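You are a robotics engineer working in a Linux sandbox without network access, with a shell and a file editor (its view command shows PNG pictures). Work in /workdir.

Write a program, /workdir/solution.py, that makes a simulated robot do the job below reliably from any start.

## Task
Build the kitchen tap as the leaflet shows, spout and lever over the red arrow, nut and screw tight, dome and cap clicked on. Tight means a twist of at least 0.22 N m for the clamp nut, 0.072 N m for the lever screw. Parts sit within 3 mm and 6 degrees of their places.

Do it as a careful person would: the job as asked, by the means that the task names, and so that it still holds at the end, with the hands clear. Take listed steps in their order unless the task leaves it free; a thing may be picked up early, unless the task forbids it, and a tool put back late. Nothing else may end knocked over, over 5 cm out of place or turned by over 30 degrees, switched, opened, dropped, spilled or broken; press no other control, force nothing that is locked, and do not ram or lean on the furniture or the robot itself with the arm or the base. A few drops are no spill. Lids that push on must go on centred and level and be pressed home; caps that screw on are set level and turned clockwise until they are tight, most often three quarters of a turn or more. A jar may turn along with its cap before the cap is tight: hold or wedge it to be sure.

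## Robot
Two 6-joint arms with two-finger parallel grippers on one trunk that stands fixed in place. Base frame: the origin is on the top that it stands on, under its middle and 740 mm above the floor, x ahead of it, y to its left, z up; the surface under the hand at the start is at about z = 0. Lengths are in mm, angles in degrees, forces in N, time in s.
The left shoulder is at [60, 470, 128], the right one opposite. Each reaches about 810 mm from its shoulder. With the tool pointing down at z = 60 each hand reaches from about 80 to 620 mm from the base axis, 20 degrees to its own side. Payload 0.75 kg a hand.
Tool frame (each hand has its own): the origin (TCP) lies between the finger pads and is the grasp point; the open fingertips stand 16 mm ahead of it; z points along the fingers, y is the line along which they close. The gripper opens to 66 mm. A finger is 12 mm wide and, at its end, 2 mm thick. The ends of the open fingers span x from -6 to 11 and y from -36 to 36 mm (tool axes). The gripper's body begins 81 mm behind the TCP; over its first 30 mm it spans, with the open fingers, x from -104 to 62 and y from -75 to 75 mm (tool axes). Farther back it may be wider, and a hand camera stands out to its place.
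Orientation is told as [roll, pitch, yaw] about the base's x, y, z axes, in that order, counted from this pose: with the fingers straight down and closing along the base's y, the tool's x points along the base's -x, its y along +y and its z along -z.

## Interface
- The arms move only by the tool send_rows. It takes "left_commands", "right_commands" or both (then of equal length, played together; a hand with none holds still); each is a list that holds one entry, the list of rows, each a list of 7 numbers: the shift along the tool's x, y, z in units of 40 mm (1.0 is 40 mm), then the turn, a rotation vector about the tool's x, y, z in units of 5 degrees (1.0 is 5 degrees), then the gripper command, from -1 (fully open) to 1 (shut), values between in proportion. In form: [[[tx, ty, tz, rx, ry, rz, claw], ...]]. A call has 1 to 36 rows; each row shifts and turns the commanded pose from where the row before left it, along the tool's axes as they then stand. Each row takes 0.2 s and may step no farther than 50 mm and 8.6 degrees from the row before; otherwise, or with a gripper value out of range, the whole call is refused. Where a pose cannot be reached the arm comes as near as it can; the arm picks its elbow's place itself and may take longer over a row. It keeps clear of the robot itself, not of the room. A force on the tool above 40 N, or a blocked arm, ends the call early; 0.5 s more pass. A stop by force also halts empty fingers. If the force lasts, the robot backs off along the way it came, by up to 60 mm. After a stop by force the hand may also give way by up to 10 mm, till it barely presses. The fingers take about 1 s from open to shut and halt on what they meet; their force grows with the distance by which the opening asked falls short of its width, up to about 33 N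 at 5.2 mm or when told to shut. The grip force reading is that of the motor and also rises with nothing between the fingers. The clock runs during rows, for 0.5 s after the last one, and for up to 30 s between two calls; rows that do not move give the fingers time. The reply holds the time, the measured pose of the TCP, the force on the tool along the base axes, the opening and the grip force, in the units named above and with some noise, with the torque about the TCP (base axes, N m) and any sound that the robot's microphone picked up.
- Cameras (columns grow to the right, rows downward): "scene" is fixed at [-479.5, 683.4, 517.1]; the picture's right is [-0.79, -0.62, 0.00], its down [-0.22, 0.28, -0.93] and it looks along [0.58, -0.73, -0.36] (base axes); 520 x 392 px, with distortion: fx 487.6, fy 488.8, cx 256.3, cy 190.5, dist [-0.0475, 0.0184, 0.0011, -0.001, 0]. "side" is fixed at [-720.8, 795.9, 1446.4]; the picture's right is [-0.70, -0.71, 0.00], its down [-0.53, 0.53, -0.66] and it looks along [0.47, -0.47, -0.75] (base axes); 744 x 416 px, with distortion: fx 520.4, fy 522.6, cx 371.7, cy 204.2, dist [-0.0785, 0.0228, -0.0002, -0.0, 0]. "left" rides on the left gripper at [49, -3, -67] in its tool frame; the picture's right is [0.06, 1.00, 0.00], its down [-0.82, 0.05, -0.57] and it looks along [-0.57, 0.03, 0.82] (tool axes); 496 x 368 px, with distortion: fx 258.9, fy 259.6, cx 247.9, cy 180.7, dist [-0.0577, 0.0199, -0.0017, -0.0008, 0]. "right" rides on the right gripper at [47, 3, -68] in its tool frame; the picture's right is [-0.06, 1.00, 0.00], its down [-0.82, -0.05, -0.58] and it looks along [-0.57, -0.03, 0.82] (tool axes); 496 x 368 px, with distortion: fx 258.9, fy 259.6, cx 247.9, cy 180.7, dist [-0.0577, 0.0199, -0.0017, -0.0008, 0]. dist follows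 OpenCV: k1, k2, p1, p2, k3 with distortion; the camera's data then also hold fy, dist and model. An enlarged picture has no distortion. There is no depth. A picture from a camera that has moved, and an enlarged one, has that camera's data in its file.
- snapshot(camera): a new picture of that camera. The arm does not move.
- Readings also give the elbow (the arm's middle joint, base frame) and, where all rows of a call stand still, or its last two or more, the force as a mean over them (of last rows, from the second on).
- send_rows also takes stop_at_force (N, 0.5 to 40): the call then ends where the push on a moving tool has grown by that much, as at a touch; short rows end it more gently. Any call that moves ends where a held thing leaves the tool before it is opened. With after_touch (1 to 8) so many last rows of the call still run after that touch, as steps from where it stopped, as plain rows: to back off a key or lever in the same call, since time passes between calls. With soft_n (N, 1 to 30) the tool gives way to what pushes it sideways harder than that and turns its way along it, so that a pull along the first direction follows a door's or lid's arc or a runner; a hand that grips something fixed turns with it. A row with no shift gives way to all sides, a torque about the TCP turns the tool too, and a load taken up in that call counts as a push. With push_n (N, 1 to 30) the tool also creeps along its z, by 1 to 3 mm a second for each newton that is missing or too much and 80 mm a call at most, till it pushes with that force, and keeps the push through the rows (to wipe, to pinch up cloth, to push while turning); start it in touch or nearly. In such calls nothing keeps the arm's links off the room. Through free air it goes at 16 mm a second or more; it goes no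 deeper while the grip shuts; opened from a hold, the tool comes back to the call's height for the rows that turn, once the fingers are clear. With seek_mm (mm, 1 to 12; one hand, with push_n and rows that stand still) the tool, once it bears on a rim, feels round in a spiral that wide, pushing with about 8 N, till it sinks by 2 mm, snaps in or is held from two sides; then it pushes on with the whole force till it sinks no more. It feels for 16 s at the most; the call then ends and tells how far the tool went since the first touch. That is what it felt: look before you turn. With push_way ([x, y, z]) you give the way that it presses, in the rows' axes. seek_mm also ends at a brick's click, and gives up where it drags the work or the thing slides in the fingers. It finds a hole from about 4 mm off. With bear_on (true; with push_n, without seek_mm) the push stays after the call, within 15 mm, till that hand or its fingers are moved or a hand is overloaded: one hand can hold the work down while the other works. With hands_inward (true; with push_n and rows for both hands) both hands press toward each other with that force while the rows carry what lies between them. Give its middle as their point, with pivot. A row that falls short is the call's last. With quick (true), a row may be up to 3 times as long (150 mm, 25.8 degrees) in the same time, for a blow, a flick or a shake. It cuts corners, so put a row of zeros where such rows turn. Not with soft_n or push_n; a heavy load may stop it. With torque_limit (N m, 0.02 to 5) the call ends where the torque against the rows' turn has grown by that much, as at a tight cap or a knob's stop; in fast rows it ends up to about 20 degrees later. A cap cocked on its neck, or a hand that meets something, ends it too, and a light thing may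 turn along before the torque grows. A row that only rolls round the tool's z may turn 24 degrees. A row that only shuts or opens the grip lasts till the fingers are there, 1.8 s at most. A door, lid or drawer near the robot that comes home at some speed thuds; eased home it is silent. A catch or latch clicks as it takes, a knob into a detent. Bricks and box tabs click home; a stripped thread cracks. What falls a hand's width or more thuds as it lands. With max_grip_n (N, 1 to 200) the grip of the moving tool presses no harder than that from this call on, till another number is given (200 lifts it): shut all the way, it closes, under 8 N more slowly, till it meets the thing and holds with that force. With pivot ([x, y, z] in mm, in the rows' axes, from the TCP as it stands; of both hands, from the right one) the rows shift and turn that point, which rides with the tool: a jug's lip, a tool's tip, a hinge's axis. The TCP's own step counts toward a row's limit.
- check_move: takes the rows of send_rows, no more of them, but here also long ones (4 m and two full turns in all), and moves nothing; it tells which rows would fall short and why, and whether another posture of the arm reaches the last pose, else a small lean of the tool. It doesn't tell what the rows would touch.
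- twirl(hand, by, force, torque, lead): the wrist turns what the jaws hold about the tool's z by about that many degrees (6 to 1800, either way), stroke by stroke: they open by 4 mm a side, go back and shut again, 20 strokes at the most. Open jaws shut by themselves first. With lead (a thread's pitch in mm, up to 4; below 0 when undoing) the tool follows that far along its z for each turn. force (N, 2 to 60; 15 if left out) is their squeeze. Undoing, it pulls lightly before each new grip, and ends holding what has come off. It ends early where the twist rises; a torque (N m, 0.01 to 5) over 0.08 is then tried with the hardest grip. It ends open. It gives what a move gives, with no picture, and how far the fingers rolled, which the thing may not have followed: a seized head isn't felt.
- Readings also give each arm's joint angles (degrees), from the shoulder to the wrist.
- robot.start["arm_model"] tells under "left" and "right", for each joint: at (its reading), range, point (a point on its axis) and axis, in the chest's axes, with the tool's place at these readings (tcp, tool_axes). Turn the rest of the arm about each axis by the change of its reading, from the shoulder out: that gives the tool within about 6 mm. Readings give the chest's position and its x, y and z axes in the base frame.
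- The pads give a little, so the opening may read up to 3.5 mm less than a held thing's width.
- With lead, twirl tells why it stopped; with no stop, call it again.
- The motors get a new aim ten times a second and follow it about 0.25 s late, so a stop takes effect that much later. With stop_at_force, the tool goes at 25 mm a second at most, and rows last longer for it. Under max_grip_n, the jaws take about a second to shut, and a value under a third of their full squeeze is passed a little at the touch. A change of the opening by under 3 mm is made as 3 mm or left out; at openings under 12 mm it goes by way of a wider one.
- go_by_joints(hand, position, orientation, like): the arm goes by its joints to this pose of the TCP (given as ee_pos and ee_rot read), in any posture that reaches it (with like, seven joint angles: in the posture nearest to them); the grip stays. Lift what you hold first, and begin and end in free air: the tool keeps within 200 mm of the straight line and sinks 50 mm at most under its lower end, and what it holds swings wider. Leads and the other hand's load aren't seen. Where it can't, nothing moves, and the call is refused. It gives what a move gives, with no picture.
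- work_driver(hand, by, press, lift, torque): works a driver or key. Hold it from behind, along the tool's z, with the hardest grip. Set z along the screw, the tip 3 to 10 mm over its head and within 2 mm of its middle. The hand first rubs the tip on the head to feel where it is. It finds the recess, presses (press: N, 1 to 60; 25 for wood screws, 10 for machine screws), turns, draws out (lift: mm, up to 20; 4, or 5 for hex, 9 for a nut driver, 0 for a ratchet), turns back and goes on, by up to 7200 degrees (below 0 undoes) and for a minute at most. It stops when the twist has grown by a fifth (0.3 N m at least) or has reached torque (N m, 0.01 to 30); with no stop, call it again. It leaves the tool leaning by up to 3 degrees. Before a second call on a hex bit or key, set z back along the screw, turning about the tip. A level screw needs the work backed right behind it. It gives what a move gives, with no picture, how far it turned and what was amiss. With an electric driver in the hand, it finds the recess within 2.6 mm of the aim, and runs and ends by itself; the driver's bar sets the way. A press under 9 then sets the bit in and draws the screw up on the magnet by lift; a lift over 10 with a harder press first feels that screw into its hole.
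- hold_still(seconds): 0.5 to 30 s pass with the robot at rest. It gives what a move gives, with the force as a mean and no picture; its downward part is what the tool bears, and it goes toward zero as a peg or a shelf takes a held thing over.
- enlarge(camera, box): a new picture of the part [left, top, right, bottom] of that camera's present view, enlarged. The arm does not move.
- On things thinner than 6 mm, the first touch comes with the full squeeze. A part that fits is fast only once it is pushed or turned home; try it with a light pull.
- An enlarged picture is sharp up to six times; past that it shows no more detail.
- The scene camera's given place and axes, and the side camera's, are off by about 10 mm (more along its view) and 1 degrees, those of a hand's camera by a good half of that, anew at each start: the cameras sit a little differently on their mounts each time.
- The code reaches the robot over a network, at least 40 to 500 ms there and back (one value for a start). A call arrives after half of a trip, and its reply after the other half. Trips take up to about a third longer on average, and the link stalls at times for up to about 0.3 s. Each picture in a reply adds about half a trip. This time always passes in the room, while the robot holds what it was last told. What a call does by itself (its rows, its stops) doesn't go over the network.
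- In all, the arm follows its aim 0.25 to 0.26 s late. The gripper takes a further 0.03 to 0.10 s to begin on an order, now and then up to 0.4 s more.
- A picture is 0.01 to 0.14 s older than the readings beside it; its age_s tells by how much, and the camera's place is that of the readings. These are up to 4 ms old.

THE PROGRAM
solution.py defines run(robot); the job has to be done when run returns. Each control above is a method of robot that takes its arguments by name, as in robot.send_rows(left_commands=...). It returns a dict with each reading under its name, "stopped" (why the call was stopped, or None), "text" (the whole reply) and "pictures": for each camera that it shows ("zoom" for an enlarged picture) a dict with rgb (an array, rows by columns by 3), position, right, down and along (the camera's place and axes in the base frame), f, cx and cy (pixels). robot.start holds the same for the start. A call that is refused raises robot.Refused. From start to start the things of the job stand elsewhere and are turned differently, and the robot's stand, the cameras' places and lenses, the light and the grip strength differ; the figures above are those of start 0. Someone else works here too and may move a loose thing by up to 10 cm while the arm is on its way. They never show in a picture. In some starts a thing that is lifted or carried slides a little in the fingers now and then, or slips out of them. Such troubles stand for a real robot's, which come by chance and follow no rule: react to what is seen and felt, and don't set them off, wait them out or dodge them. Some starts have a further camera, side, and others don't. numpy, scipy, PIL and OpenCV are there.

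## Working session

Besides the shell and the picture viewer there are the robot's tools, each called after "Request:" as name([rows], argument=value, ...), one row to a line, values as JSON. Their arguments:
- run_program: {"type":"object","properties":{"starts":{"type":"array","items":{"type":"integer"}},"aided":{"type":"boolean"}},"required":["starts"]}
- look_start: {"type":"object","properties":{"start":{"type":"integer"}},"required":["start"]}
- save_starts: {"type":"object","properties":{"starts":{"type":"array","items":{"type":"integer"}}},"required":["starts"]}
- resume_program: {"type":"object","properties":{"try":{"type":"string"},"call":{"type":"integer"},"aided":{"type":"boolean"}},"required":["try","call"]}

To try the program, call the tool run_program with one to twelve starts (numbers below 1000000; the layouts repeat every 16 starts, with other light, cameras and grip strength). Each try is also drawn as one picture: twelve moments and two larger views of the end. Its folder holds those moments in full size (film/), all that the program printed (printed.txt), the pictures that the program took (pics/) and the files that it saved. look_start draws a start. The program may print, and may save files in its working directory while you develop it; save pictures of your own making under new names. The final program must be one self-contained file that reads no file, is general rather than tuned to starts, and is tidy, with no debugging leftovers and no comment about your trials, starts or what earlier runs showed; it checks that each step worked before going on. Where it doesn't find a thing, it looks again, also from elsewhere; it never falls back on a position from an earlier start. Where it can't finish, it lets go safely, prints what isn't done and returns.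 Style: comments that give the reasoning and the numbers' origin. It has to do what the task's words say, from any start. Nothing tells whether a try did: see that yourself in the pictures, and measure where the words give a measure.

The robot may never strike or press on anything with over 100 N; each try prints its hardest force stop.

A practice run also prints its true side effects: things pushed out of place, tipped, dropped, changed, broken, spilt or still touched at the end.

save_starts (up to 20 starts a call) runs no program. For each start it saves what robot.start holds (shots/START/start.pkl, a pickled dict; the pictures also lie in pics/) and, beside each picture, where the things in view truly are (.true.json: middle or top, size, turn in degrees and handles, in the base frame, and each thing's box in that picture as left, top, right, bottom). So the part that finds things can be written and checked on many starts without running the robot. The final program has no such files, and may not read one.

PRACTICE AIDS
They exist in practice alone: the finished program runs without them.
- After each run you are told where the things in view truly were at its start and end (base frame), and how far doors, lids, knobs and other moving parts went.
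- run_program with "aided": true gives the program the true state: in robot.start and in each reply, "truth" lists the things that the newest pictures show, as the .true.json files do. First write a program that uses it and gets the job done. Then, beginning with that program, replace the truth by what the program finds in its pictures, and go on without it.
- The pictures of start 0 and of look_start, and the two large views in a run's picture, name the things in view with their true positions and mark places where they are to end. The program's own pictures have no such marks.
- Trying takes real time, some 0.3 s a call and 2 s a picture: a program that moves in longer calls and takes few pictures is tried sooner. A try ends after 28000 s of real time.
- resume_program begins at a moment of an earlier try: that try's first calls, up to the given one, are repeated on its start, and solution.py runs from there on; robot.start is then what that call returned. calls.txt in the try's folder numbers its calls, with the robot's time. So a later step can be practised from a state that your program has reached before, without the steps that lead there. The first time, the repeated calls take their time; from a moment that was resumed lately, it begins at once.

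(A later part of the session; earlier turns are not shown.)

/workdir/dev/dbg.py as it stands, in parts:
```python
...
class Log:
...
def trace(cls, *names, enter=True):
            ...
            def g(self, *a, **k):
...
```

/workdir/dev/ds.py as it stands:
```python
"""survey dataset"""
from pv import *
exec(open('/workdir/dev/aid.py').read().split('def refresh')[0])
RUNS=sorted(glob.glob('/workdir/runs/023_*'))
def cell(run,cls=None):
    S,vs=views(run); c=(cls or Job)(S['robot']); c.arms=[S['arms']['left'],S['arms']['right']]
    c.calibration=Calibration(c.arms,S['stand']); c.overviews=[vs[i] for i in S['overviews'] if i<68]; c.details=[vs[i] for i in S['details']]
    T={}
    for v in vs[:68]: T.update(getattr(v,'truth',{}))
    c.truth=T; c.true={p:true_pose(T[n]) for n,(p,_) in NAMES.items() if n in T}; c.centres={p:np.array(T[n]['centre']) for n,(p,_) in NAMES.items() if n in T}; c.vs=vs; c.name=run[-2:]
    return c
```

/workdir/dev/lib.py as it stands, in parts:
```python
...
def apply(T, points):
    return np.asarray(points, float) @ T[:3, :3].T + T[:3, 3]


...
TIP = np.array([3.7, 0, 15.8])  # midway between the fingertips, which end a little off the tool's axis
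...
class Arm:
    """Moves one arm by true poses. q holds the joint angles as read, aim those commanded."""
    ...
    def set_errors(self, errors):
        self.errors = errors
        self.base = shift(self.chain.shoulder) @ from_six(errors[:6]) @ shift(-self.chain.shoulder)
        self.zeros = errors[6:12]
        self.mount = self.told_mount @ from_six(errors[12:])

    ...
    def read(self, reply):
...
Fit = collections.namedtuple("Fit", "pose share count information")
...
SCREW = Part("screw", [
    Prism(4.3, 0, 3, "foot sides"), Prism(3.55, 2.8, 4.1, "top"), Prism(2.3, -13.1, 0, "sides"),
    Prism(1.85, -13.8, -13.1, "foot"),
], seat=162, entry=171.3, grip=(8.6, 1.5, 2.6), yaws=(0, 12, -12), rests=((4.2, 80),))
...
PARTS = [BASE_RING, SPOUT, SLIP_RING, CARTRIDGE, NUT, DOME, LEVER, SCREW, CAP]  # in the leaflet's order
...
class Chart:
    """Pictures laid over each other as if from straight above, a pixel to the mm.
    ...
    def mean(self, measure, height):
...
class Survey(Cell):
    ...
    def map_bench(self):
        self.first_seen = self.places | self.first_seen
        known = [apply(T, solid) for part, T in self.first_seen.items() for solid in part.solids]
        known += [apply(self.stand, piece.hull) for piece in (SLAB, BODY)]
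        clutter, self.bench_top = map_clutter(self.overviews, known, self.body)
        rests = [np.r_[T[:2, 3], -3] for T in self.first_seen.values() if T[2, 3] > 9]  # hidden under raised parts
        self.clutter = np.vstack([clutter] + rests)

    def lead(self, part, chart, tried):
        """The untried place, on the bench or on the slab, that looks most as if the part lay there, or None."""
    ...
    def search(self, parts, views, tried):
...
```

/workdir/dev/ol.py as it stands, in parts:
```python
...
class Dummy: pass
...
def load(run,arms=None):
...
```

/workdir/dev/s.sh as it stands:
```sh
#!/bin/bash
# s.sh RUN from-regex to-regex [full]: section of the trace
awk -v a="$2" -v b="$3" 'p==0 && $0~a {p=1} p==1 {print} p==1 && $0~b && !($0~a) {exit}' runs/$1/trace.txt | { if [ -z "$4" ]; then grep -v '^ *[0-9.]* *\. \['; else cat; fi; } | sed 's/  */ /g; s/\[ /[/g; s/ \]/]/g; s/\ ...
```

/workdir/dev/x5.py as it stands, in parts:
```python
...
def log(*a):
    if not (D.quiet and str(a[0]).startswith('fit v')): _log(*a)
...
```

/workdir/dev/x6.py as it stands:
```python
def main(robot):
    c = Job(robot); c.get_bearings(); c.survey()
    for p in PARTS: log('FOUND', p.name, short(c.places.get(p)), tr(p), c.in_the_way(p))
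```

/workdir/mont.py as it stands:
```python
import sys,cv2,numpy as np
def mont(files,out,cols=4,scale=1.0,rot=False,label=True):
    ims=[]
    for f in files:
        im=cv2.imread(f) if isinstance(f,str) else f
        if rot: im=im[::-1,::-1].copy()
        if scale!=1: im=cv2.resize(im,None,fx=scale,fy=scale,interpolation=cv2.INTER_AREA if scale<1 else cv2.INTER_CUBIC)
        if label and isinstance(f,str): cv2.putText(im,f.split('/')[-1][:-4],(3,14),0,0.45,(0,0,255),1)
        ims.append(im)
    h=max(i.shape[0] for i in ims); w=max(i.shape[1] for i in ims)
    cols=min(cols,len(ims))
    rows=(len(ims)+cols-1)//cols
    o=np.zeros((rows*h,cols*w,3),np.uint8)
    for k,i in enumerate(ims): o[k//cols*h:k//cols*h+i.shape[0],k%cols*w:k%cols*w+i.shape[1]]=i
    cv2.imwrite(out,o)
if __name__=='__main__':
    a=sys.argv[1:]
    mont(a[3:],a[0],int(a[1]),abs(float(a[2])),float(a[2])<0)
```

```bash
cd /workdir && export OMP_NUM_THREADS=1 && cat > dev/t15.py <<'EOF'
"""leads + identify offline"""
from ds import *
import time
for run in RUNS[int(sys.argv[1])::2]:
    c=cell(run); t=time.time(); c.map_bench(); ch=Chart(c.details); out=[]
    for p in PARTS:
        if p is SCREW: continue
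        tried=[]
        for k in range(4):
            pl=c.lead(p,ch,tried)
            if pl is None: out.append('none'); break
            if np.linalg.norm((pl-apply(c.true[p],p.mark))[:2])<14: out.append(k); break
            tried.append(pl)
        else: out.append('X')
    c.places={p:T for p,T in c.true.items() if p is not SCREW}; c.map_bench(); tried=[]
    for k in range(6):
        pl=c.lead(SCREW,ch,tried)
        if pl is None: break
        tried.append(pl)
    print(c.name,out,[ '*' if np.linalg.norm((pl-c.centres[SCREW])[:2])<14 else pl.astype(int).tolist() for pl in tried],round(time.time()-t),flush=True)
EOF
(python3 dev/t15.py 0 & python3 dev/t15.py 1; wait)
```

```text
19 [0, 0, 0, 0, 1, 1, 0, 0] ['*', [333, -158, 0], [444, -318, 0], [312, 42, 50], [305, -162, 0], [300, -49, 50]] 36
23 [0, 0, 0, 0, 1, 0, 1, 0] ['*', [522, -90, 0], [277, -29, 50], [333, -162, 0], [306, -156, 0], [300, -46, 50]] 36
33 [0, 0, 0, 0, 0, 0, 0, 0] ['*', [357, -110, 0], [326, 19, 50], [649, -173, 0], [332, 117, 50], [-11, -213, 0]] 36
34 [0, 0, 0, 0, 0, 0, 0, 0] ['*', [505, -169, 0], [383, -105, 0], [354, -5, 50], [-9, -209, 0], [356, -114, 0]] 36
36 [0, 0, 0, 0, 0, 0, 0, 0] ['*', [271, -34, 50], [326, -160, 0], [514, -65, 0], [295, -51, 50], [661, 315, 0]] 36
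41 [1, 0, 0, 0, 0, 0, 0, 0] ['*', [613, 92, 0], [298, 1, 50], [692, 55, 0], [330, -106, 0], [270, 20, 50]] 37
42 [0, 0, 0, 0, 0, 0, 0, 0] ['*', [693, -259, 0], [277, -31, 50], [609, 261, 0], [300, -48, 50], [333, -156, 0]] 36
43 [0, 1, 0, 0, 0, 0, 0, 0] [[642, -66, 0], '*', [693, -269, 0], [692, -230, 0], [692, -247, 0], [693, -308, 0]] 38
45 [1, 0, 0, 0, 0, 0, 0, 0] ['*', [643, -62, 0], [276, -29, 50], [469, 89, 0], [312, 44, 50], [302, -48, 50]] 34
46 [0, 0, 0, 0, 0, 0, 0, 0] ['*', [326, -159, 0], [593, 299, 0], [489, -90, 0], [266, -30, 50], [487, -114, 0]] 34
```

Request:
run_program(starts=[48,49,50,51,53,54,56,59,60,63], aided=true)

```text
start 48: the program ran to its end; ended at 1522 s after 1240 calls; force stops 0; side effects: none; picture: runs/024_start48/film.png
truly, at the start (base frame, mm): base ring middle [141.0, 1.0, 5.0], turned -170.0 degrees; tap spout middle [290.0, 313.0, 43.0], turned -90.0 degrees; slip ring middle [165.0, 322.0, 15.0], turned -89.0 degrees; tap cartridge middle [228.0, -172.0, 33.0], turned -131.0 degrees; tap lever middle [315.0, -24.0, 7.0], turned -67.0 degrees; clamp nut middle [339.0, 98.0, 7.0], turned 77.0 degrees; dome cover middle [39.0, -275.0, 12.0], turned 120.0 degrees; lever screw middle [152.0, 98.0, 4.0], turned -6.0 degrees; lever cap middle [241.0, -255.0, 5.0], turned 145.0 degrees; cross screwdriver middle [359.0, -185.0, 106.0], turned 92.0 degrees; leaflet middle [508.0, 69.0, 133.0], turned -84.0 degrees
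truly, at the end (base frame, mm): base ring middle [230.0, 59.0, 55.0], turned 120.0 degrees; tap spout middle [229.0, 144.0, 101.0], turned -89.0 degrees; slip ring middle [230.0, 61.0, 109.0], turned -43.0 degrees; tap cartridge middle [230.0, 58.0, 124.0], turned -91.0 degrees; tap lever middle [230.0, 94.0, 153.0], turned -91.0 degrees; clamp nut middle [230.0, 60.0, 122.0], turned 16.0 degrees; dome cover middle [230.0, 60.0, 124.0], turned 153.0 degrees; lever screw middle [230.0, 60.0, 157.0], turned -97.0 degrees; lever cap middle [230.0, 60.0, 167.0], turned -177.0 degrees; cross screwdriver middle [359.0, -185.0, 106.0], turned 92.0 degrees
The tap is built.

start 49: the program ran to its end; ended at 1683 s after 1297 calls; force stops 0; side effects: none; picture: runs/024_start49/film.png
truly, at the start (base frame, mm): base ring middle [449.0, 60.0, 5.0], turned -21.0 degrees; tap spout middle [414.0, 252.0, 28.0], turned 42.0 degrees; slip ring middle [265.0, 320.0, 15.0], turned -90.0 degrees; tap cartridge middle [244.0, -265.0, 33.0], turned 59.0 degrees; tap lever middle [430.0, -74.0, 7.0], turned 36.0 degrees; clamp nut middle [355.0, -299.0, 7.0], turned -101.0 degrees; dome cover middle [86.0, -201.0, 12.0], turned 132.0 degrees; lever screw middle [198.0, -181.0, 3.0], turned -96.0 degrees; lever cap middle [319.0, -86.0, 5.0], turned -43.0 degrees; cross screwdriver middle [459.0, -184.0, 106.0], turned 92.0 degrees; leaflet middle [651.0, 108.0, 133.0], turned -91.0 degrees
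truly, at the end (base frame, mm): base ring middle [331.0, 60.0, 55.0], turned -56.0 degrees; tap spout middle [329.0, 144.0, 101.0], turned -89.0 degrees; slip ring middle [330.0, 61.0, 109.0], turned -60.0 degrees; tap cartridge middle [330.0, 59.0, 124.0], turned -93.0 degrees; tap lever middle [331.0, 94.0, 153.0], turned -92.0 degrees; clamp nut middle [330.0, 60.0, 122.0], turned -104.0 degrees; dome cover middle [330.0, 60.0, 124.0], turned 13.0 degrees; lever cap middle [330.0, 61.0, 167.0], turned -26.0 degrees; cross screwdriver middle [459.0, -184.0, 106.0], turned 92.0 degrees
The tap is built.

start 50: the program ran to its end; ended at 1666 s after 1133 calls; force stops 0; side effects: none; picture: runs/024_start50/film.png
truly, at the start (base frame, mm): base ring middle [159.0, 105.0, 5.0], turned 7.0 degrees; tap spout middle [444.0, 127.0, 28.0], turned -96.0 degrees; slip ring middle [265.0, 320.0, 15.0], turned -90.0 degrees; tap cartridge middle [409.0, -65.0, 33.0], turned 71.0 degrees; tap lever middle [295.0, -122.0, 7.0], turned 66.0 degrees; clamp nut middle [383.0, -225.0, 7.0], turned 62.0 degrees; dome cover middle [211.0, -181.0, 12.0], turned -175.0 degrees; lever screw middle [300.0, 176.0, 4.0], turned 25.0 degrees; lever cap middle [455.0, -282.0, 5.0], turned 128.0 degrees; cross screwdriver middle [459.0, -184.0, 106.0], turned 92.0 degrees; leaflet middle [625.0, 129.0, 133.0], turned -84.0 degrees
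truly, at the end (base frame, mm): base ring middle [330.0, 60.0, 55.0], turned 32.0 degrees; tap spout middle [328.0, 144.0, 101.0], turned -88.0 degrees; slip ring middle [330.0, 61.0, 109.0], turned 144.0 degrees; tap cartridge middle [330.0, 59.0, 124.0], turned -92.0 degrees; tap lever middle [329.0, 94.0, 153.0], turned -89.0 degrees; clamp nut middle [330.0, 60.0, 122.0], turned -103.0 degrees; dome cover middle [330.0, 60.0, 124.0], turned 67.0 degrees; lever screw middle [330.0, 60.0, 157.0], turned -136.0 degrees; lever cap middle [330.0, 60.0, 167.0], turned 174.0 degrees; cross screwdriver middle [459.0, -184.0, 106.0], turned 92.0 degrees
The tap is built.

start 51: the program ran to its end; ended at 2081 s after 1827 calls; force stops 1, the hardest at 40 N; side effects: none; picture: runs/024_start51/film.png
truly, at the start (base frame, mm): base ring middle [215.0, -121.0, 5.0], turned -74.0 degrees; tap spout middle [373.0, 119.0, 28.0], turned 158.0 degrees; slip ring middle [215.0, 270.0, 15.0], turned -90.0 degrees; tap cartridge middle [496.0, -186.0, 33.0], turned -129.0 degrees; tap lever middle [361.0, -100.0, 7.0], turned -176.0 degrees; clamp nut middle [261.0, -264.0, 7.0], turned -49.0 degrees; dome cover middle [160.0, -267.0, 12.0], turned 29.0 degrees; lever screw middle [459.0, -76.0, 3.0], turned -22.0 degrees; lever cap middle [173.0, -32.0, 5.0], turned -104.0 degrees; cross screwdriver middle [409.0, -234.0, 106.0], turned 92.0 degrees; leaflet middle [606.0, 102.0, 133.0], turned -91.0 degrees
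truly, at the end (base frame, mm): base ring middle [280.0, 10.0, 55.0], turned 120.0 degrees; tap spout middle [280.0, 94.0, 101.0], turned -90.0 degrees; slip ring middle [280.0, 11.0, 109.0], turned 150.0 degrees; tap cartridge middle [280.0, 9.0, 124.0], turned -92.0 degrees; tap lever middle [278.0, 43.0, 153.0], turned -87.0 degrees; clamp nut middle [280.0, 10.0, 122.0], turned -44.0 degrees; dome cover middle [280.0, 10.0, 124.0], turned -123.0 degrees; lever cap middle [280.0, 10.0, 167.0], turned 0.0 degrees; cross screwdriver middle [409.0, -234.0, 106.0], turned 92.0 degrees
The tap is built.

start 53: the program ran to its end; ended at 3212 s after 2166 calls; force stops 0; side effects: none; picture: runs/024_start53/film.png
truly, at the start (base frame, mm): base ring middle [145.0, 248.0, 5.0], turned -130.0 degrees; tap spout middle [409.0, 275.0, 43.0], turned -77.0 degrees; slip ring middle [265.0, 270.0, 15.0], turned -90.0 degrees; tap cartridge middle [255.0, -250.0, 33.0], turned -59.0 degrees; tap lever middle [383.0, -240.0, 7.0], turned 83.0 degrees; clamp nut middle [446.0, -4.0, 7.0], turned 159.0 degrees; dome cover middle [195.0, -57.0, 12.0], turned 98.0 degrees; lever screw middle [237.0, -166.0, 3.0], turned 173.0 degrees; lever cap middle [204.0, -339.0, 5.0], turned -2.0 degrees; cross screwdriver middle [459.0, -234.0, 106.0], turned 92.0 degrees; leaflet middle [638.0, 114.0, 133.0], turned -97.0 degrees
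truly, at the end (base frame, mm): base ring middle [329.0, 10.0, 55.0], turned -28.0 degrees; tap spout middle [329.0, 94.0, 101.0], turned -89.0 degrees; slip ring middle [330.0, 11.0, 109.0], turned 150.0 degrees; tap cartridge middle [330.0, 9.0, 124.0], turned -94.0 degrees; tap lever middle [333.0, 44.0, 153.0], turned -94.0 degrees; clamp nut middle [330.0, 10.0, 122.0], turned 79.0 degrees; dome cover middle [330.0, 10.0, 124.0], turned 58.0 degrees; lever screw middle [330.0, 10.0, 157.0], turned 168.0 degrees; lever cap middle [204.0, -339.0, 5.0], turned -2.0 degrees; cross screwdriver middle [459.0, -234.0, 106.0], turned 92.0 degrees
Not done: the screw is not between the fingers; the screw is not fitted; the cap is not fitted

start 54: the program ran to its end; ended at 1542 s after 1249 calls; force stops 0; side effects: none; picture: runs/024_start54/film.png
truly, at the start (base frame, mm): base ring middle [119.0, 128.0, 5.0], turned -37.0 degrees; tap spout middle [425.0, 263.0, 28.0], turned -81.0 degrees; slip ring middle [270.0, 320.0, 15.0], turned -88.0 degrees; tap cartridge middle [250.0, -169.0, 33.0], turned 174.0 degrees; tap lever middle [90.0, -310.0, 7.0], turned -64.0 degrees; clamp nut middle [416.0, -362.0, 7.0], turned 153.0 degrees; dome cover middle [568.0, -224.0, 12.0], turned -119.0 degrees; lever screw middle [276.0, 205.0, 3.0], turned 160.0 degrees; lever cap middle [330.0, 178.0, 5.0], turned -17.0 degrees; cross screwdriver middle [459.0, -184.0, 106.0], turned 92.0 degrees; leaflet middle [616.0, 127.0, 133.0], turned -96.0 degrees
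truly, at the end (base frame, mm): base ring middle [330.0, 60.0, 55.0], turned -26.0 degrees; tap spout middle [330.0, 144.0, 101.0], turned -90.0 degrees; slip ring middle [270.0, 320.0, 15.0], turned -88.0 degrees; tap cartridge middle [330.0, 59.0, 124.0], turned -92.0 degrees; tap lever middle [329.0, 93.0, 153.0], turned -88.0 degrees; clamp nut middle [330.0, 60.0, 122.0], turned -58.0 degrees; dome cover middle [330.0, 60.0, 124.0], turned -87.0 degrees; lever screw middle [330.0, 60.0, 157.0], turned -132.0 degrees; lever cap middle [330.0, 60.0, 167.0], turned -166.0 degrees; cross screwdriver middle [459.0, -184.0, 106.0], turned 92.0 degrees
The tap is built.

start 56: the program ran to its end; ended at 1642 s after 1451 calls; force stops 0; side effects: none; picture: runs/024_start56/film.png
truly, at the start (base frame, mm): base ring middle [185.0, 371.0, 5.0], turned -116.0 degrees; tap spout middle [333.0, 209.0, 28.0], turned 90.0 degrees; slip ring middle [215.0, 270.0, 15.0], turned -90.0 degrees; tap cartridge middle [161.0, 48.0, 33.0], turned 1.0 degrees; tap lever middle [264.0, -418.0, 7.0], turned 121.0 degrees; clamp nut middle [282.0, -297.0, 7.0], turned -177.0 degrees; dome cover middle [118.0, -218.0, 12.0], turned -14.0 degrees; lever screw middle [276.0, -121.0, 3.0], turned -121.0 degrees; lever cap middle [222.0, -132.0, 5.0], turned 86.0 degrees; cross screwdriver middle [409.0, -234.0, 106.0], turned 92.0 degrees; leaflet middle [577.0, 125.0, 133.0], turned -81.0 degrees
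truly, at the end (base frame, mm): base ring middle [280.0, 10.0, 55.0], turned -131.0 degrees; tap spout middle [281.0, 94.0, 101.0], turned -91.0 degrees; slip ring middle [280.0, 10.0, 109.0], turned -59.0 degrees; tap cartridge middle [280.0, 9.0, 124.0], turned -94.0 degrees; tap lever middle [280.0, 44.0, 153.0], turned -89.0 degrees; clamp nut middle [280.0, 10.0, 122.0], turned 128.0 degrees; dome cover middle [280.0, 10.0, 124.0], turned 121.0 degrees; lever cap middle [280.0, 10.0, 167.0], turned 154.0 degrees; cross screwdriver middle [409.0, -234.0, 106.0], turned 92.0 degrees
The tap is built.

start 59: the program ran to its end; ended at 1925 s after 1223 calls; force stops 0; side effects: none; picture: runs/024_start59/film.png
truly, at the start (base frame, mm): base ring middle [137.0, 196.0, 5.0], turned 18.0 degrees; tap spout middle [280.0, 373.0, 43.0], turned -114.0 degrees; slip ring middle [165.0, 320.0, 15.0], turned -90.0 degrees; tap cartridge middle [328.0, 216.0, 33.0], turned -160.0 degrees; tap lever middle [94.0, -293.0, 7.0], turned 159.0 degrees; clamp nut middle [341.0, 22.0, 7.0], turned 124.0 degrees; dome cover middle [100.0, -11.0, 12.0], turned -22.0 degrees; lever screw middle [448.0, -108.0, 3.0], turned 2.0 degrees; lever cap middle [520.0, -71.0, 5.0], turned -133.0 degrees; cross screwdriver middle [359.0, -184.0, 106.0], turned 92.0 degrees; leaflet middle [531.0, 196.0, 133.0], turned -84.0 degrees
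truly, at the end (base frame, mm): base ring middle [230.0, 60.0, 55.0], turned 137.0 degrees; tap spout middle [230.0, 144.0, 101.0], turned -90.0 degrees; slip ring middle [230.0, 60.0, 109.0], turned -75.0 degrees; tap cartridge middle [230.0, 59.0, 124.0], turned -89.0 degrees; tap lever middle [231.0, 93.0, 153.0], turned -92.0 degrees; clamp nut middle [230.0, 60.0, 122.0], turned 48.0 degrees; dome cover middle [230.0, 60.0, 124.0], turned -47.0 degrees; lever screw middle [230.0, 60.0, 157.0], turned -149.0 degrees; lever cap middle [230.0, 60.0, 167.0], turned -143.0 degrees; cross screwdriver middle [359.0, -184.0, 106.0], turned 92.0 degrees; leaflet middle [531.0, 196.0, 133.0], turned -84.0 degrees
The tap is built.

start 60: the program did not end by itself; ended at 211 s after 132 calls; force stops 0; side effects: none; picture: runs/024_start60/film.png
truly, at the start (base frame, mm): base ring middle [155.0, 192.0, 5.0], turned 0.0 degrees; tap spout middle [340.0, 263.0, 43.0], turned -90.0 degrees; slip ring middle [215.0, 270.0, 15.0], turned -90.0 degrees; tap cartridge middle [426.0, 117.0, 33.0], turned 22.0 degrees; tap lever middle [397.0, -16.0, 7.0], turned 29.0 degrees; clamp nut middle [366.0, -356.0, 7.0], turned -152.0 degrees; dome cover middle [217.0, -118.0, 12.0], turned 3.0 degrees; lever screw middle [195.0, -7.0, 3.0], turned 70.0 degrees; lever cap middle [345.0, -255.0, 5.0], turned -147.0 degrees; cross screwdriver middle [409.0, -234.0, 106.0], turned 92.0 degrees; leaflet middle [596.0, 130.0, 133.0], turned -83.0 degrees
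truly, at the end (base frame, mm): base ring middle [155.0, 192.0, 5.0], turned 0.0 degrees; tap spout middle [340.0, 263.0, 43.0], turned -90.0 degrees; slip ring middle [215.0, 270.0, 15.0], turned -90.0 degrees; tap cartridge middle [426.0, 117.0, 33.0], turned 22.0 degrees; tap lever middle [397.0, -16.0, 7.0], turned 29.0 degrees; clamp nut middle [366.0, -356.0, 7.0], turned -152.0 degrees; dome cover middle [217.0, -118.0, 12.0], turned 3.0 degrees; lever screw middle [195.0, -7.0, 3.0], turned 70.0 degrees; lever cap middle [345.0, -255.0, 5.0], turned -147.0 degrees; cross screwdriver middle [409.0, -234.0, 106.0], turned 92.0 degrees

start 63: the program ran to its end; ended at 1609 s after 1132 calls; force stops 0; side effects: none; picture: runs/024_start63/film.png
truly, at the start (base frame, mm): base ring middle [379.0, 204.0, 5.0], turned 154.0 degrees; tap spout middle [63.0, 210.0, 28.0], turned -124.0 degrees; slip ring middle [215.0, 270.0, 15.0], turned -90.0 degrees; tap cartridge middle [476.0, -57.0, 33.0], turned 79.0 degrees; tap lever middle [452.0, -377.0, 7.0], turned 178.0 degrees; clamp nut middle [377.0, -58.0, 7.0], turned -143.0 degrees; dome cover middle [184.0, -150.0, 12.0], turned -42.0 degrees; lever screw middle [345.0, -210.0, 3.0], turned -63.0 degrees; lever cap middle [218.0, -428.0, 5.0], turned -45.0 degrees; cross screwdriver middle [409.0, -235.0, 106.0], turned 92.0 degrees; leaflet middle [611.0, 25.0, 133.0], turned -90.0 degrees
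truly, at the end (base frame, mm): base ring middle [280.0, 10.0, 55.0], turned 62.0 degrees; tap spout middle [280.0, 94.0, 101.0], turned -90.0 degrees; slip ring middle [280.0, 10.0, 109.0], turned 150.0 degrees; tap cartridge middle [280.0, 8.0, 124.0], turned -91.0 degrees; tap lever middle [280.0, 44.0, 153.0], turned -90.0 degrees; clamp nut middle [280.0, 10.0, 122.0], turned -103.0 degrees; dome cover middle [280.0, 10.0, 124.0], turned -57.0 degrees; lever screw middle [280.0, 10.0, 157.0], turned 54.0 degrees; lever cap middle [280.0, 10.0, 167.0], turned 10.0 degrees; cross screwdriver middle [409.0, -235.0, 106.0], turned 92.0 degrees
The tap is built.
```

```bash
cd /workdir; ls runs/024_start60; cat runs/024_start60/printed.txt | tail; tail -n 12 runs/024_start60/trace.txt | cut -c1-220; tail -n 3 runs/024_start60/calls.txt | cut -c1-200; grep -h cpu runs/024_*/trace.txt; free -m
```

```text
calls.txt
film
film.png
pics
printed.txt
solution.py
trace.txt
 156.7   locate -> True
 156.7   locate(clamp nut) #112
 156.7   locate -> True
 156.7   locate(dome) #112
 156.7   locate -> True
 156.7   locate(lever) #112
 156.7   locate -> True
 156.7   locate(cap) #112
 156.7   locate -> True
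 199.5   map_bench() #132
 199.5   search(.,.,.) #132
 199.5    inspect([274. -33.  50.],screw) #132
130 199.5 s send_rows
131 199.6 s enlarge
132 210.9 s send_rows
1521.9  cpu 108
1682.5  cpu 94
1665.5  cpu 89
2081.4  cpu 113
3211.6  cpu 102
1542.1  cpu 141
1642.3  cpu 95
1924.5  cpu 87
1609.1  cpu 99
               total        used        free      shared  buff/cache   available
Mem:            3984         358        3586          13         270        3626
Swap:              0           0           0
```

```bash
cd /workdir && grep -E 'BEST|heading|inspect\(|!!|RESULT|=====' runs/024_start54/trace.txt | sed 's/  */ /g; s/\[ /[/g; s/ \]/]/g; s/\.0\([],)]\)/\1/g' | cut -c1-210 | head -48
```

```text
 86.5 inspect([263. 319. 0.],slip ring) #94
 108.2 BEST v66 slip ring Fit([263.9 319.3 12.1] h-0.0 l0.0 s0.79 n79) mark [263.9 319.3 17.1] true ([270, 320, 15], 92, 0, [12, 17]) [('slip', 0.79), ('spou', 0.46), ('dome', 0.42)]
 108.2 inspect([431. 183. 0.],spout) #96
 114.0 BEST v67 spout Fit([433.4 173. 3.5] h99.0 l14.0 s0.99 n131) mark [431.5 184.4 50.1] true ([425, 263, 28], 99, 14, [-39, 95]) [('spou', 0.99), ('leve', 0.52), ('slip', 0.5)]
 114.0 heading [433.5 173. 3.5] h99.5 l14.0
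 114.0 inspect([112. 128. 0.],base ring) #98
 120.3 BEST v68 base ring Fit([112.4 127.2 -0.2] h2.8 l0.0 s0.98 n149) mark [112.4 127.2 9.8] true ([119, 128, 5], 143, 0, [0, 10]) [('base', 0.98), ('slip', 0.46), ('spou', 0.27)]
 120.3 inspect([245. -169. 0.],cartridge) #100
 133.7 BEST v69 cartridge Fit([245. -168. -2.8] h-4.6 l0.2 s0.90 n116) mark [245.1 -168.1 30.7] true ([250, -169, 33], -6, 0, [0, 66]) [('cart', 0.9), ('cap', 0.49), ('scre', 0.44)]
 133.7 heading [245. -168. -2.8] h-4.6 l0.2
 133.7 inspect([99. -337. 0.],lever) #104
 138.0 BEST v70 lever Fit([99.2 -340.5 3.] h115.8 l6.8 s0.78 n121) mark [98.4 -338.7 19.4] true ([90, -310, 7], 116, 6, [-7, 22]) [('leve', 0.78), ('scre', 0.44), ('cap', 0.35)]
 138.0 heading [99.2 -340.5 3.] h115.8 l6.8
 138.0 inspect([411. -360. 0.],cap) #106
 143.5 BEST v71 clamp nut Fit([409.7 -361.4 -1.] h17.8 l0.0 s1.00 n96) mark [409.7 -361.4 13.] true ([416, -362, 7], -27, 0, [0, 14]) [('clam', 1), ('cap', 0.34), ('scre', 0.28)]
 143.5 inspect([324. 178. 0.],cap) #108
 153.7 BEST v72 cap Fit([323.9 177.4 0.1] h-0.0 l0.0 s1.00 n32) mark [323.9 177.4 8.6] true ([330, 178, 5], 163, 0, [0, 11]) [('cap', 1), ('spou', 0.16), ('clam', 0.14)]
 161.5 inspect([326. 63. 50.],dome) #118
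 164.4 BEST v78 slip ring Fit([321.7 57.1 49.9] h-1.6 l0.0 s0.54 n54) mark [321.7 57.1 54.9] true ([270, 320, 15], 92, 0, [12, 17]) [('slip', 0.54), ('base', 0.5), ('spou', 0.46)]
 170.4 BEST v79 dome Fit([335. 65.2 46.5] h1.6 l0.9 s0.58 n83) mark [334.8 65. 64.4] true ([568, -224, 12], 61, 0, [0, 25]) [('dome', 0.58), ('slip', 0.49), ('spou', 0.49)]
 211.9 inspect([269. 201. 0.],screw) #148
 223.9 BEST v92 screw Fit([271. 199.6 4.2] h-76.9 l80.1 s0.70 n43) mark [269.9 204.4 3.4] true ([276, 205, 3], -20, 80, [-4, 11]) [('scre', 0.7), ('cap', 0.32), ('leve', 0.24)]
 285.1 BEST v111 dome Fit([330.3 69.6 49.3] h2.6 l1.0 s0.12 n18) mark [330.1 69.3 67.2] true ([568, -224, 12], 61, 0, [0, 25]) [('dome', 0.12)]
 285.1 !! relook the dome is not where it was
 285.1 !! take the dome is not where it was
 285.1 !! bring the dome is not where it was
 285.1 !! clear_away the dome is not where it was
 291.2 inspect([324. 58. 50.],dome) #194
 294.3 BEST v117 slip ring Fit([326.7 55.9 49.8] h-4.7 l0.0 s0.56 n56) mark [326.7 55.9 54.8] true ([270, 320, 15], 92, 0, [12, 17]) [('slip', 0.56), ('spou', 0.43), ('dome', 0.43)]
 318.5 inspect([267. 313. 0.],dome) #222
 328.9 BEST v138 base ring Fit([262.5 319.6 -3.2] h-0.0 l0.0 s0.43 n65) mark [262.5 319.6 6.8] true ([119, 128, 5], 143, 0, [0, 10]) [('base', 0.43), ('spou', 0.36), ('cap', 0.33)]
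 335.0 BEST v139 base ring Fit([264.6 319. -2.1] h-0.5 l0.1 s0.46 n70) mark [264.6 319.1 7.9] true ([119, 128, 5], 143, 0, [0, 10]) [('base', 0.46), ('spou', 0.35), ('dome', 0.29)]
 440.9 inspect([561. -223. 0.],dome) #358
 451.9 BEST v240 dome Fit([562.7 -223. 0.] h-2.1 l0.1 s0.99 n143) mark [562.7 -223. 17.9] true ([568, -224, 12], 61, 0, [0, 25]) [('dome', 0.99), ('scre', 0.35), ('spou', 0.34)]
 456.8 BEST v241 dome Fit([562.1 -222.6 -1.6] h-6.0 l0.4 s0.92 n132) mark [562. -222.6 16.3] true ([568, -224, 12], 61, 0, [0, 25]) [('dome', 0.92)]
 499.7 BEST v244 cap Fit([323.9 177.4 0.2] h0.0 l0.2 s0.89 n49) mark [323.9 177.4 8.7] true ([330, 178, 5], 163, 0, [0, 11]) [('cap', 0.89)]
 530.2 ===== base ring ([119, 128, 5], 143, 0, [0, 10]) #412
 531.5 BEST v247 base ring Fit([113. 127.3 -0.7] h2.4 l0.2 s0.97 n147) mark [113. 127.2 9.3] true ([119, 128, 5], 143, 0, [0, 10]) [('base', 0.97)]
 578.4 RESULT base ring [-0.4 0.2 -0.8] h-0.0 l0.3 ([330, 60, 55], 154, 0, [50, 60]) 
 578.4 ===== spout ([425, 263, 28], 99, 14, [-39, 95]) #462
 581.5 BEST v252 spout Fit([433.4 173.1 4.1] h98.8 l13.8 s0.92 n119) mark [431.4 184.3 50.7] true ([425, 263, 28], 99, 14, [-39, 95]) [('spou', 0.92)]
 625.0 RESULT spout [-0.3 0.1 -0.8] h-4.6 l1.6 ([328, 144, 101], 91, 2, [54, 147]) 
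 629.6 ===== slip ring ([270, 320, 15], 92, 0, [12, 17]) #512
 633.3 RESULT slip ring [0.6 0.4 -5.4] h0.0 l1.8 ([270, 320, 15], 92, 0, [12, 17]) 
 633.3 ===== cartridge ([250, -169, 33], -6, 0, [0, 66]) #514
 641.5 BEST v259 cartridge Fit([245.2 -167.5 -2.2] h-4.1 l0.4 s0.80 n156) mark [245.2 -167.7 31.3] true ([250, -169, 33], -6, 0, [0, 66]) [('cart', 0.8)]
 674.0 BEST v262 cartridge Fit([221.2 -72.9 -1.7] h-29.8 l0.4 s0.88 n179) mark [221.1 -73.1 31.8] true ([226, -72, 33], -31, 0, [0, 66]) [('cart', 0.88)]
 742.9 RESULT cartridge [-1.2 0.8 -0.7] h-0.8 l0.5 ([330, 58, 124], 89, 0, [91, 157]) 
```

```bash
cd /workdir && cat > dev/sh.py <<'EOF'
"""sh.py RUNPREFIX: shares at inspection / relook, per part"""
import sys,glob,re,collections
I=collections.defaultdict(list); R=collections.defaultdict(list)
for f in sorted(glob.glob(f'/workdir/runs/{sys.argv[1]}*/trace.txt')):
    k=f.split('start')[1].split('/')[0]
    for l in open(f):
        m=re.search(r'BEST v(\d+) ([a-z ]+) Fit.* s([\d.]+) n(\d+)\)',l)
        if m: (I if l.count("('")>1 else R)[m[2]].append((float(m[3]),int(m[4]),f'{k}:{m[1]}'))
for nm,T in (('inspect',I),('relook',R)):
    print(nm)
    for p,v in T.items(): v.sort(); print(' ',p,len(v),'med',v[len(v)//2][:2],' '.join(f'{s:.2f}/{n}@{w}' for s,n,w in v[:5] if s<.8))
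EOF
python3 dev/sh.py 024
```

```text
inspect
  slip ring 15 med (0.85, 85) 0.54/54@54:78 0.56/56@54:117 0.76/76@49:66 0.79/79@54:66
  spout 13 med (0.91, 127) 0.76/102@59:67
  clamp nut 11 med (1.0, 96) 
  base ring 14 med (0.97, 148) 0.10/11@48:85 0.43/65@54:138 0.46/70@54:139
  cartridge 11 med (0.9, 116) 
  cap 10 med (0.97, 31) 
  dome 12 med (0.95, 137) 0.45/63@51:68 0.58/83@54:79
  lever 10 med (0.82, 127) 0.65/100@51:71 0.76/118@53:71 0.77/120@59:73 0.78/121@54:70
  screw 10 med (0.76, 49) 0.32/27@48:84 0.70/43@54:92 0.70/44@50:78 0.72/54@53:82 0.73/46@51:81
relook
  base ring 11 med (0.97, 148) 
  spout 11 med (0.92, 119) 0.10/12@53:106
  slip ring 8 med (0.93, 111) 
  cartridge 17 med (0.82, 156) 0.72/154@48:124 0.76/129@63:121 0.77/148@48:121 0.77/153@51:119 0.79/155@50:116
  clamp nut 17 med (0.95, 120) 
  dome 17 med (0.9, 130) 0.12/18@54:111
  lever 17 med (0.87, 82) 0.66/103@49:147 0.69/104@54:280 0.71/69@56:134 0.74/114@48:142 0.75/117@50:143
  screw 19 med (0.8, 52) 0.59/52@50:97 0.65/58@50:148 0.72/45@59:141 0.73/47@54:288 0.76/48@63:153
  cap 15 med (0.93, 52) 
```

```bash
cd /workdir && W=170 dev/s.sh 024_start53 'tighten.screw' '!! tighten' | grep -vE 'settle|straddle\(|grip \[2' | head -90
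```

```text
1238.8 tighten(screw) #733
1252.7 sink 170.4 n 4 miss [-1.1 -0 3.4] [-1 -0.6 -0.1] F [2 -6 4]
1258.4 sink 165.4 n 5 miss [-0.4 -0 3.9] [-1.5 -0.8 -0.1] F [5 -8 10]
1267.7 sink 170.4 n 3 miss [0.3 1 3.9] [-1 -0.6 0] F [5 -6 4]
1275.5 sink 165.4 n 7 miss [0.2 0.4 1.7] [-1.4 -0.8 0] F [2 -4 2]
1276.7 pic 170 ([330, 10, 162], 29, 0, [153, 171])
1279.8 grip [0] 25 w 8.0 F [1 -2 2] tip [331.2 14.7 163.7]
1284.9 roll 308.6 q6 -139.0 tw -0.002 tip [-0.4 -0.1 163.2] F [-1 3 1] w 8.0
1291.0 roll -308.6 q6 168.5 tw -0.058 tip [-1.5 -0.8 161.6] F [2 -5 7] w 24.9
1300.9 sink 169.8 n 0 miss [0.6 0.2 1.4] [-0.9 -0.6 -0.1] F [-6 12 -5]
1308.6 sink 164.8 n 7 miss [-0.2 -0.3 2.8] [-1.2 -0.8 -0.1] F [3 -5 4]
1316.0 sink 169.8 n 2 miss [0.6 0.5 1.8] [-0.8 -0.3 -0] F [1 -3 3]
1320.5 sink 164.8 n 4 miss [0.4 0.3 0.8] [-1 -0.5 -0] F [-5 7 -2]
1321.7 pic 171 ([330, 10, 161], 86, 0, [152, 170])
1324.8 grip [0] 25 w 8.0 F [-4 6 -3] tip [330.9 14.8 162.2]
1332.7 roll 308.3 q6 -138.8 tw 0.032 tip [-0.5 0.2 161.7] F [0 -3 4] w 8.0
1338.5 roll -308.3 q6 168.1 tw -0.025 tip [-2 -0.8 162.6] F [-3 4 -2] w 24.9
1349.4 sink 169.1 n 4 miss [-1.2 -0.7 2.4] [-1 -0.4 -0.3] F [2 -5 3]
1352.9 sink 164.1 n 3 miss [-0.7 -0.3 0.6] [-1 -0.8 0.1] F [4 -4 4]
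1354.2 pic 172 ([330, 10, 160], 142, 0, [151, 169])
1357.1 grip [0] 25 w 8.0 F [3 -4 4] tip [330.9 14.9 161.5]
1363.9 >> send_rows stopped in row 18 (left hand): the torque grew by the amount asked; 
1363.9 roll 308.2 q6 -75.6 tw -0.024 tip [-0.1 -0.9 161.5] F [2 -6 1] w 8.0
1369.3 roll -243.8 q6 167.8 tw 0.032 tip [-1.9 -2.7 161.7] F [-1 0 0] w 25.1
1387.0 sink 168.5 n 6 miss [0.3 1.2 0.4] [-0.6 -0.5 0.1] F [2 -3 2]
1388.1 sink 163.5 n 1 miss [0.4 0.7 1.4] [-1 -0.8 0.1] F [2 -6 4]
1389.5 pic 173 ([330, 10, 160], -100, 0, [151, 169])
1392.1 grip [0] 200 w 7.8 F [7 -12 4] tip [331 15.1 162.8]
1392.1 pull_tight(0.07) #830
1399.9 pull_tight -> 0
1402.8 roll -10.5 q6 168.1 tw -0.026 tip [0.3 1.5 166.9] F [0 -0 -2] w 24.9
1409.7 sink 163.5 n 6 miss [-0.3 0.1 1.9] [-0.9 -0.6 -0.1] F [6 -11 9]
1418.3 sink 168.5 n 2 miss [-0.5 1.2 -0.4] [-0.7 -0.3 0] F [4 -6 4]
1423.1 sink 163.5 n 4 miss [0.5 -0.2 -0.4] [-1.1 -0.8 0.1] F [4 -7 4]
1424.4 pic 174 ([330, 10, 160], -110, 0, [151, 169])
1427.3 grip [0] 25 w 7.4 F [-0 -0 -4] tip [330.9 15 165.8]
1430.1 >> send_rows stopped in row 8 (left hand): the held thing left the tool; 
1430.1 roll 308.3 q6 60.1 tw 0.057 tip [0.5 1.2 170.7] F [-2 4 -2] w 0.0
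1435.8 roll -108.0 q6 167.9 tw -0.061 tip [-0.5 3.3 201.5] F [6 -8 4] w 25.1
1448.3 sink 168.3 n 4 miss [-0.3 0.3 1.1] [-0.8 -0.5 0.1] F [3 -4 4]
1449.3 sink 163.3 n 1 miss [0.1 -0.1 0.5] [-1.2 -0.7 0.1] F [5 -6 4]
1450.6 pic 175 ([330, 10, 160], -178, 0, [151, 169])
1453.2 grip [0] 200 w 7.4 F [-1 3 -1] tip [330.6 15.7 165.9]
1453.2 pull_tight(0.07) #876
1461.3 pull_tight -> 0
1464.0 roll -10.5 q6 168.5 tw 0.002 tip [-1.1 1.3 166] F [-2 3 -3] w 24.3
1465.3 sink 163.3 n 1 miss [0.4 -0 0.7] [-1 -0.8 0.2] F [6 -8 3]
1466.6 pic 176 ([330, 10, 160], 172, 0, [151, 169])
1469.4 grip [0] 25 w 7.6 F [2 -2 -6] tip [330.6 15.8 165.9]
1474.5 roll 308.8 q6 -139.5 tw -0.002 tip [-1.2 0.5 165.1] F [8 -13 4] w 7.4
1480.3 roll -308.8 q6 167.9 tw -0.013 tip [-1.9 1 166.6] F [5 -10 3] w 24.5
1495.3 sink 167.8 n 5 miss [-1.1 -0 2.5] [-0.8 -0.5 -0.1] F [3 -3 3]
1496.4 sink 162.8 n 1 miss [-1.1 -0.2 -0.5] [-1 -0.6 -0.1] F [2 -6 4]
1497.7 pic 177 ([330, 10, 159], -134, 0, [150, 168])
1500.4 grip [0] 25 w 7.6 F [-1 1 -1] tip [330.6 15.5 166.4]
1503.0 >> send_rows stopped in row 7 (left hand): the held thing left the tool; 
1503.0 roll 308.8 q6 77.0 tw -0.039 tip [0.1 1.5 168.2] F [-0 0 1] w 0.0
1508.6 roll -91.4 q6 168.5 tw 0.019 tip [-0.5 2.8 192.7] F [8 -12 5] w 25.1
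1519.3 sink 167.8 n 4 miss [0.3 0.3 0.1] [-1 -0.6 0.1] F [2 -3 3]
1524.0 sink 162.8 n 4 miss [0.9 0.5 1.2] [-1.2 -0.9 -0] F [3 -5 10]
1539.3 sink 167.8 n 5 miss [-0.6 0.6 1.6] [-0.7 -0.4 -0] F [1 -4 3]
1543.7 sink 162.8 n 4 miss [0.1 -0.8 0.8] [-1.2 -0.8 -0] F [-3 4 0]
1557.0 sink 167.8 n 4 miss [0.6 0.9 0.8] [-0.8 -0.7 0] F [3 -5 4]
1559.2 sink 162.8 n 2 miss [0.6 0.6 -0.4] [-1.1 -0.8 -0] F [-1 2 -2]
1560.6 pic 178 ([330, 10, 159], 170, 0, [150, 168])
1563.6 grip [0] 200 w 0.0 F [1 -2 -1] tip [330.4 14.6 167.9]
1563.6 !! tighten the screw is not between the fingers
```

```bash
cd /workdir && export OMP_NUM_THREADS=1 && cat > dev/cr.py <<'EOF'
"""creep during the grips on the screw"""
from ol import *
import sys
rows=[]
for run in sorted(glob.glob('/workdir/runs/02[34]_*')):
    if not os.path.exists(run+'/state.pkl'): continue
    S=pickle.load(open(run+'/state.pkl','rb')); L=pickle.load(open(run+'/log.pkl','rb'))
    for c,p in L[0][2]['pictures'].items(): p['rgb']=np.zeros((368,496,3))
    rb=Dummy(); rb.start=L[0][2]; a=Arm(rb,'left'); a.set_errors(S['errors']['left'])
    Q=[];ZZ=[];F=[]
    for name,kw,r in L:
        if 'left_ee_pos' in r: a.read(r)
        Q.append(a.q.copy()); ZZ.append(apply(a.tool,TIP*Z)); F.append(a.force)
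    for i,(name,kw,r) in enumerate(L):
        if name=='send_rows' and 'max_grip_n' in kw and 'left_commands' in kw and kw['left_commands'][0][0][6]>.99 and len(S['snaps'][i]['done'])==7 and ZZ[i][2]>155:
            j=i-1 if L[i-1][0]=='send_rows' else i-2   # the steady call
            rows.append(dict(run=run[-2:],i=i,reach=np.hypot(*(ZZ[i]-a.chain.shoulder)[:2]),lead0=S['snaps'][j]['left'][0]-Q[j-1],lead=S['snaps'][i]['left'][0]-Q[j],d0=Q[j]-Q[j-1],d=Q[i]-Q[j],z=[ZZ[k][2] for k in(j-1,j,i)],F=F[j-1][2],dt=r['clock']-L[j][2]['clock']))
pickle.dump(rows,open('/tmp/cr.pkl','wb'))
np.set_printoptions(precision=1,suppress=True,linewidth=200)
for run in sorted({r['run'] for r in rows},key=lambda k:[r['reach'] for r in rows if r['run']==k][0]):
    R=[r for r in rows if r['run']==run]; g=lambda k:np.array([r[k] for r in R]); z=g('z')
    print(run,len(R),round(R[0]['reach']),'lead0',g('lead0').mean(0)[[1,2,4]],'lead',g('lead').mean(0)[[1,2,4]],'dq*10',10*(g('d')+g('d0')).mean(0)[[1,2,4]],f'dz steady {np.mean(z[:,1]-z[:,0]):.1f}±{np.std(z[:,1]-z[:,0]):.1f} grip {np.mean(z[:,2]-z[:,1]):.1f}±{np.std(z[:,2]-z[:,1]):.1f} dt {g("dt").mean():.1f}')
EOF
python3 dev/cr.py
```

```text
59 16 444 lead0 [-0.4 -0.1  0.1] lead [-1.1 -0.1  0.1] dq*10 [ 0.2  0.7 -0.4] dz steady -0.3±0.5 grip -0.2±0.4 dt 2.8
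48 12 444 lead0 [-0.6  0.3 -0.4] lead [-1.1  0.3 -0.4] dq*10 [-0.1  0.5 -0.4] dz steady -0.1±0.2 grip -0.0±0.2 dt 1.9
41 11 463 lead0 [-0.6 -0.2 -0.1] lead [-1.1 -0.2 -0.1] dq*10 [-0.1  0.7 -0.8] dz steady -0.2±0.4 grip -0.1±0.2 dt 1.9
54 11 487 lead0 [-0.5  0.  -0.2] lead [-1.2  0.  -0.2] dq*10 [-0.   0.5 -0.5] dz steady -0.1±0.5 grip -0.1±0.2 dt 1.9
49 13 488 lead0 [-0.2  0.  -0.1] lead [-1.2 -0.  -0.1] dq*10 [-0.2  1.6 -1.3] dz steady -0.4±0.7 grip -0.3±0.6 dt 2.1
50 11 489 lead0 [-0.7 -0.  -0.2] lead [-1.2 -0.  -0.2] dq*10 [-0.2  0.8 -0.4] dz steady -0.1±0.8 grip -0.1±0.3 dt 2.3
34 23 489 lead0 [-0.1  0.  -0.2] lead [-1.2 -0.  -0.1] dq*10 [-0.6  1.8 -1.7] dz steady -0.2±0.9 grip -0.1±0.8 dt 1.8
33 11 490 lead0 [-0.4 -0.  -0.1] lead [-1.2 -0.1 -0.1] dq*10 [-0.2  2.1 -2.1] dz steady -0.5±0.6 grip -0.4±0.5 dt 1.8
23 16 505 lead0 [-0.4 -0.5  0.2] lead [-1.2 -0.6  0.2] dq*10 [-0.4  0.6 -0.3] dz steady -0.0±1.1 grip 0.1±1.0 dt 2.7
46 28 506 lead0 [-0.5 -0.3  0.1] lead [-1.3 -0.4  0.1] dq*10 [-0.3  0.8 -0.1] dz steady -0.2±0.9 grip 0.0±0.2 dt 1.7
63 12 507 lead0 [-0.9 -0.2  0.1] lead [-1.3 -0.3 -0. ] dq*10 [-0.1  0.1  0.4] dz steady -0.0±0.5 grip 0.0±0.2 dt 2.2
56 19 508 lead0 [-0.4 -0.2  0.1] lead [-1.3 -0.3  0. ] dq*10 [-0.1  0.5 -0.2] dz steady -0.1±0.3 grip -0.1±0.4 dt 1.7
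51 28 509 lead0 [-0.4  0.1 -0. ] lead [-1.3  0.1 -0.1] dq*10 [-0.2  0.5  0.3] dz steady -0.2±0.5 grip 0.2±0.7 dt 1.8
42 21 509 lead0 [ 0.  -0.2  0.1] lead [-1.3 -0.3  0. ] dq*10 [-0.4  1.7 -1. ] dz steady -0.4±1.5 grip -0.2±0.6 dt 2.2
19 13 510 lead0 [-0.2 -0.3  0.2] lead [-1.3 -0.5  0.2] dq*10 [-0.5  2.2 -1.2] dz steady -0.5±0.7 grip -0.2±0.4 dt 1.8
36 27 510 lead0 [-0.1 -0.1  0. ] lead [-1.3 -0.1  0. ] dq*10 [-0.6  1.4 -0.6] dz steady -0.3±0.5 grip 0.1±0.6 dt 2.5
53 38 530 lead0 [ 0.2  0.  -0. ] lead [-1.3  0.1 -0.2] dq*10 [-1.2 -0.2  0.8] dz steady 0.7±1.8 grip 0.5±1.2 dt 2.7
```

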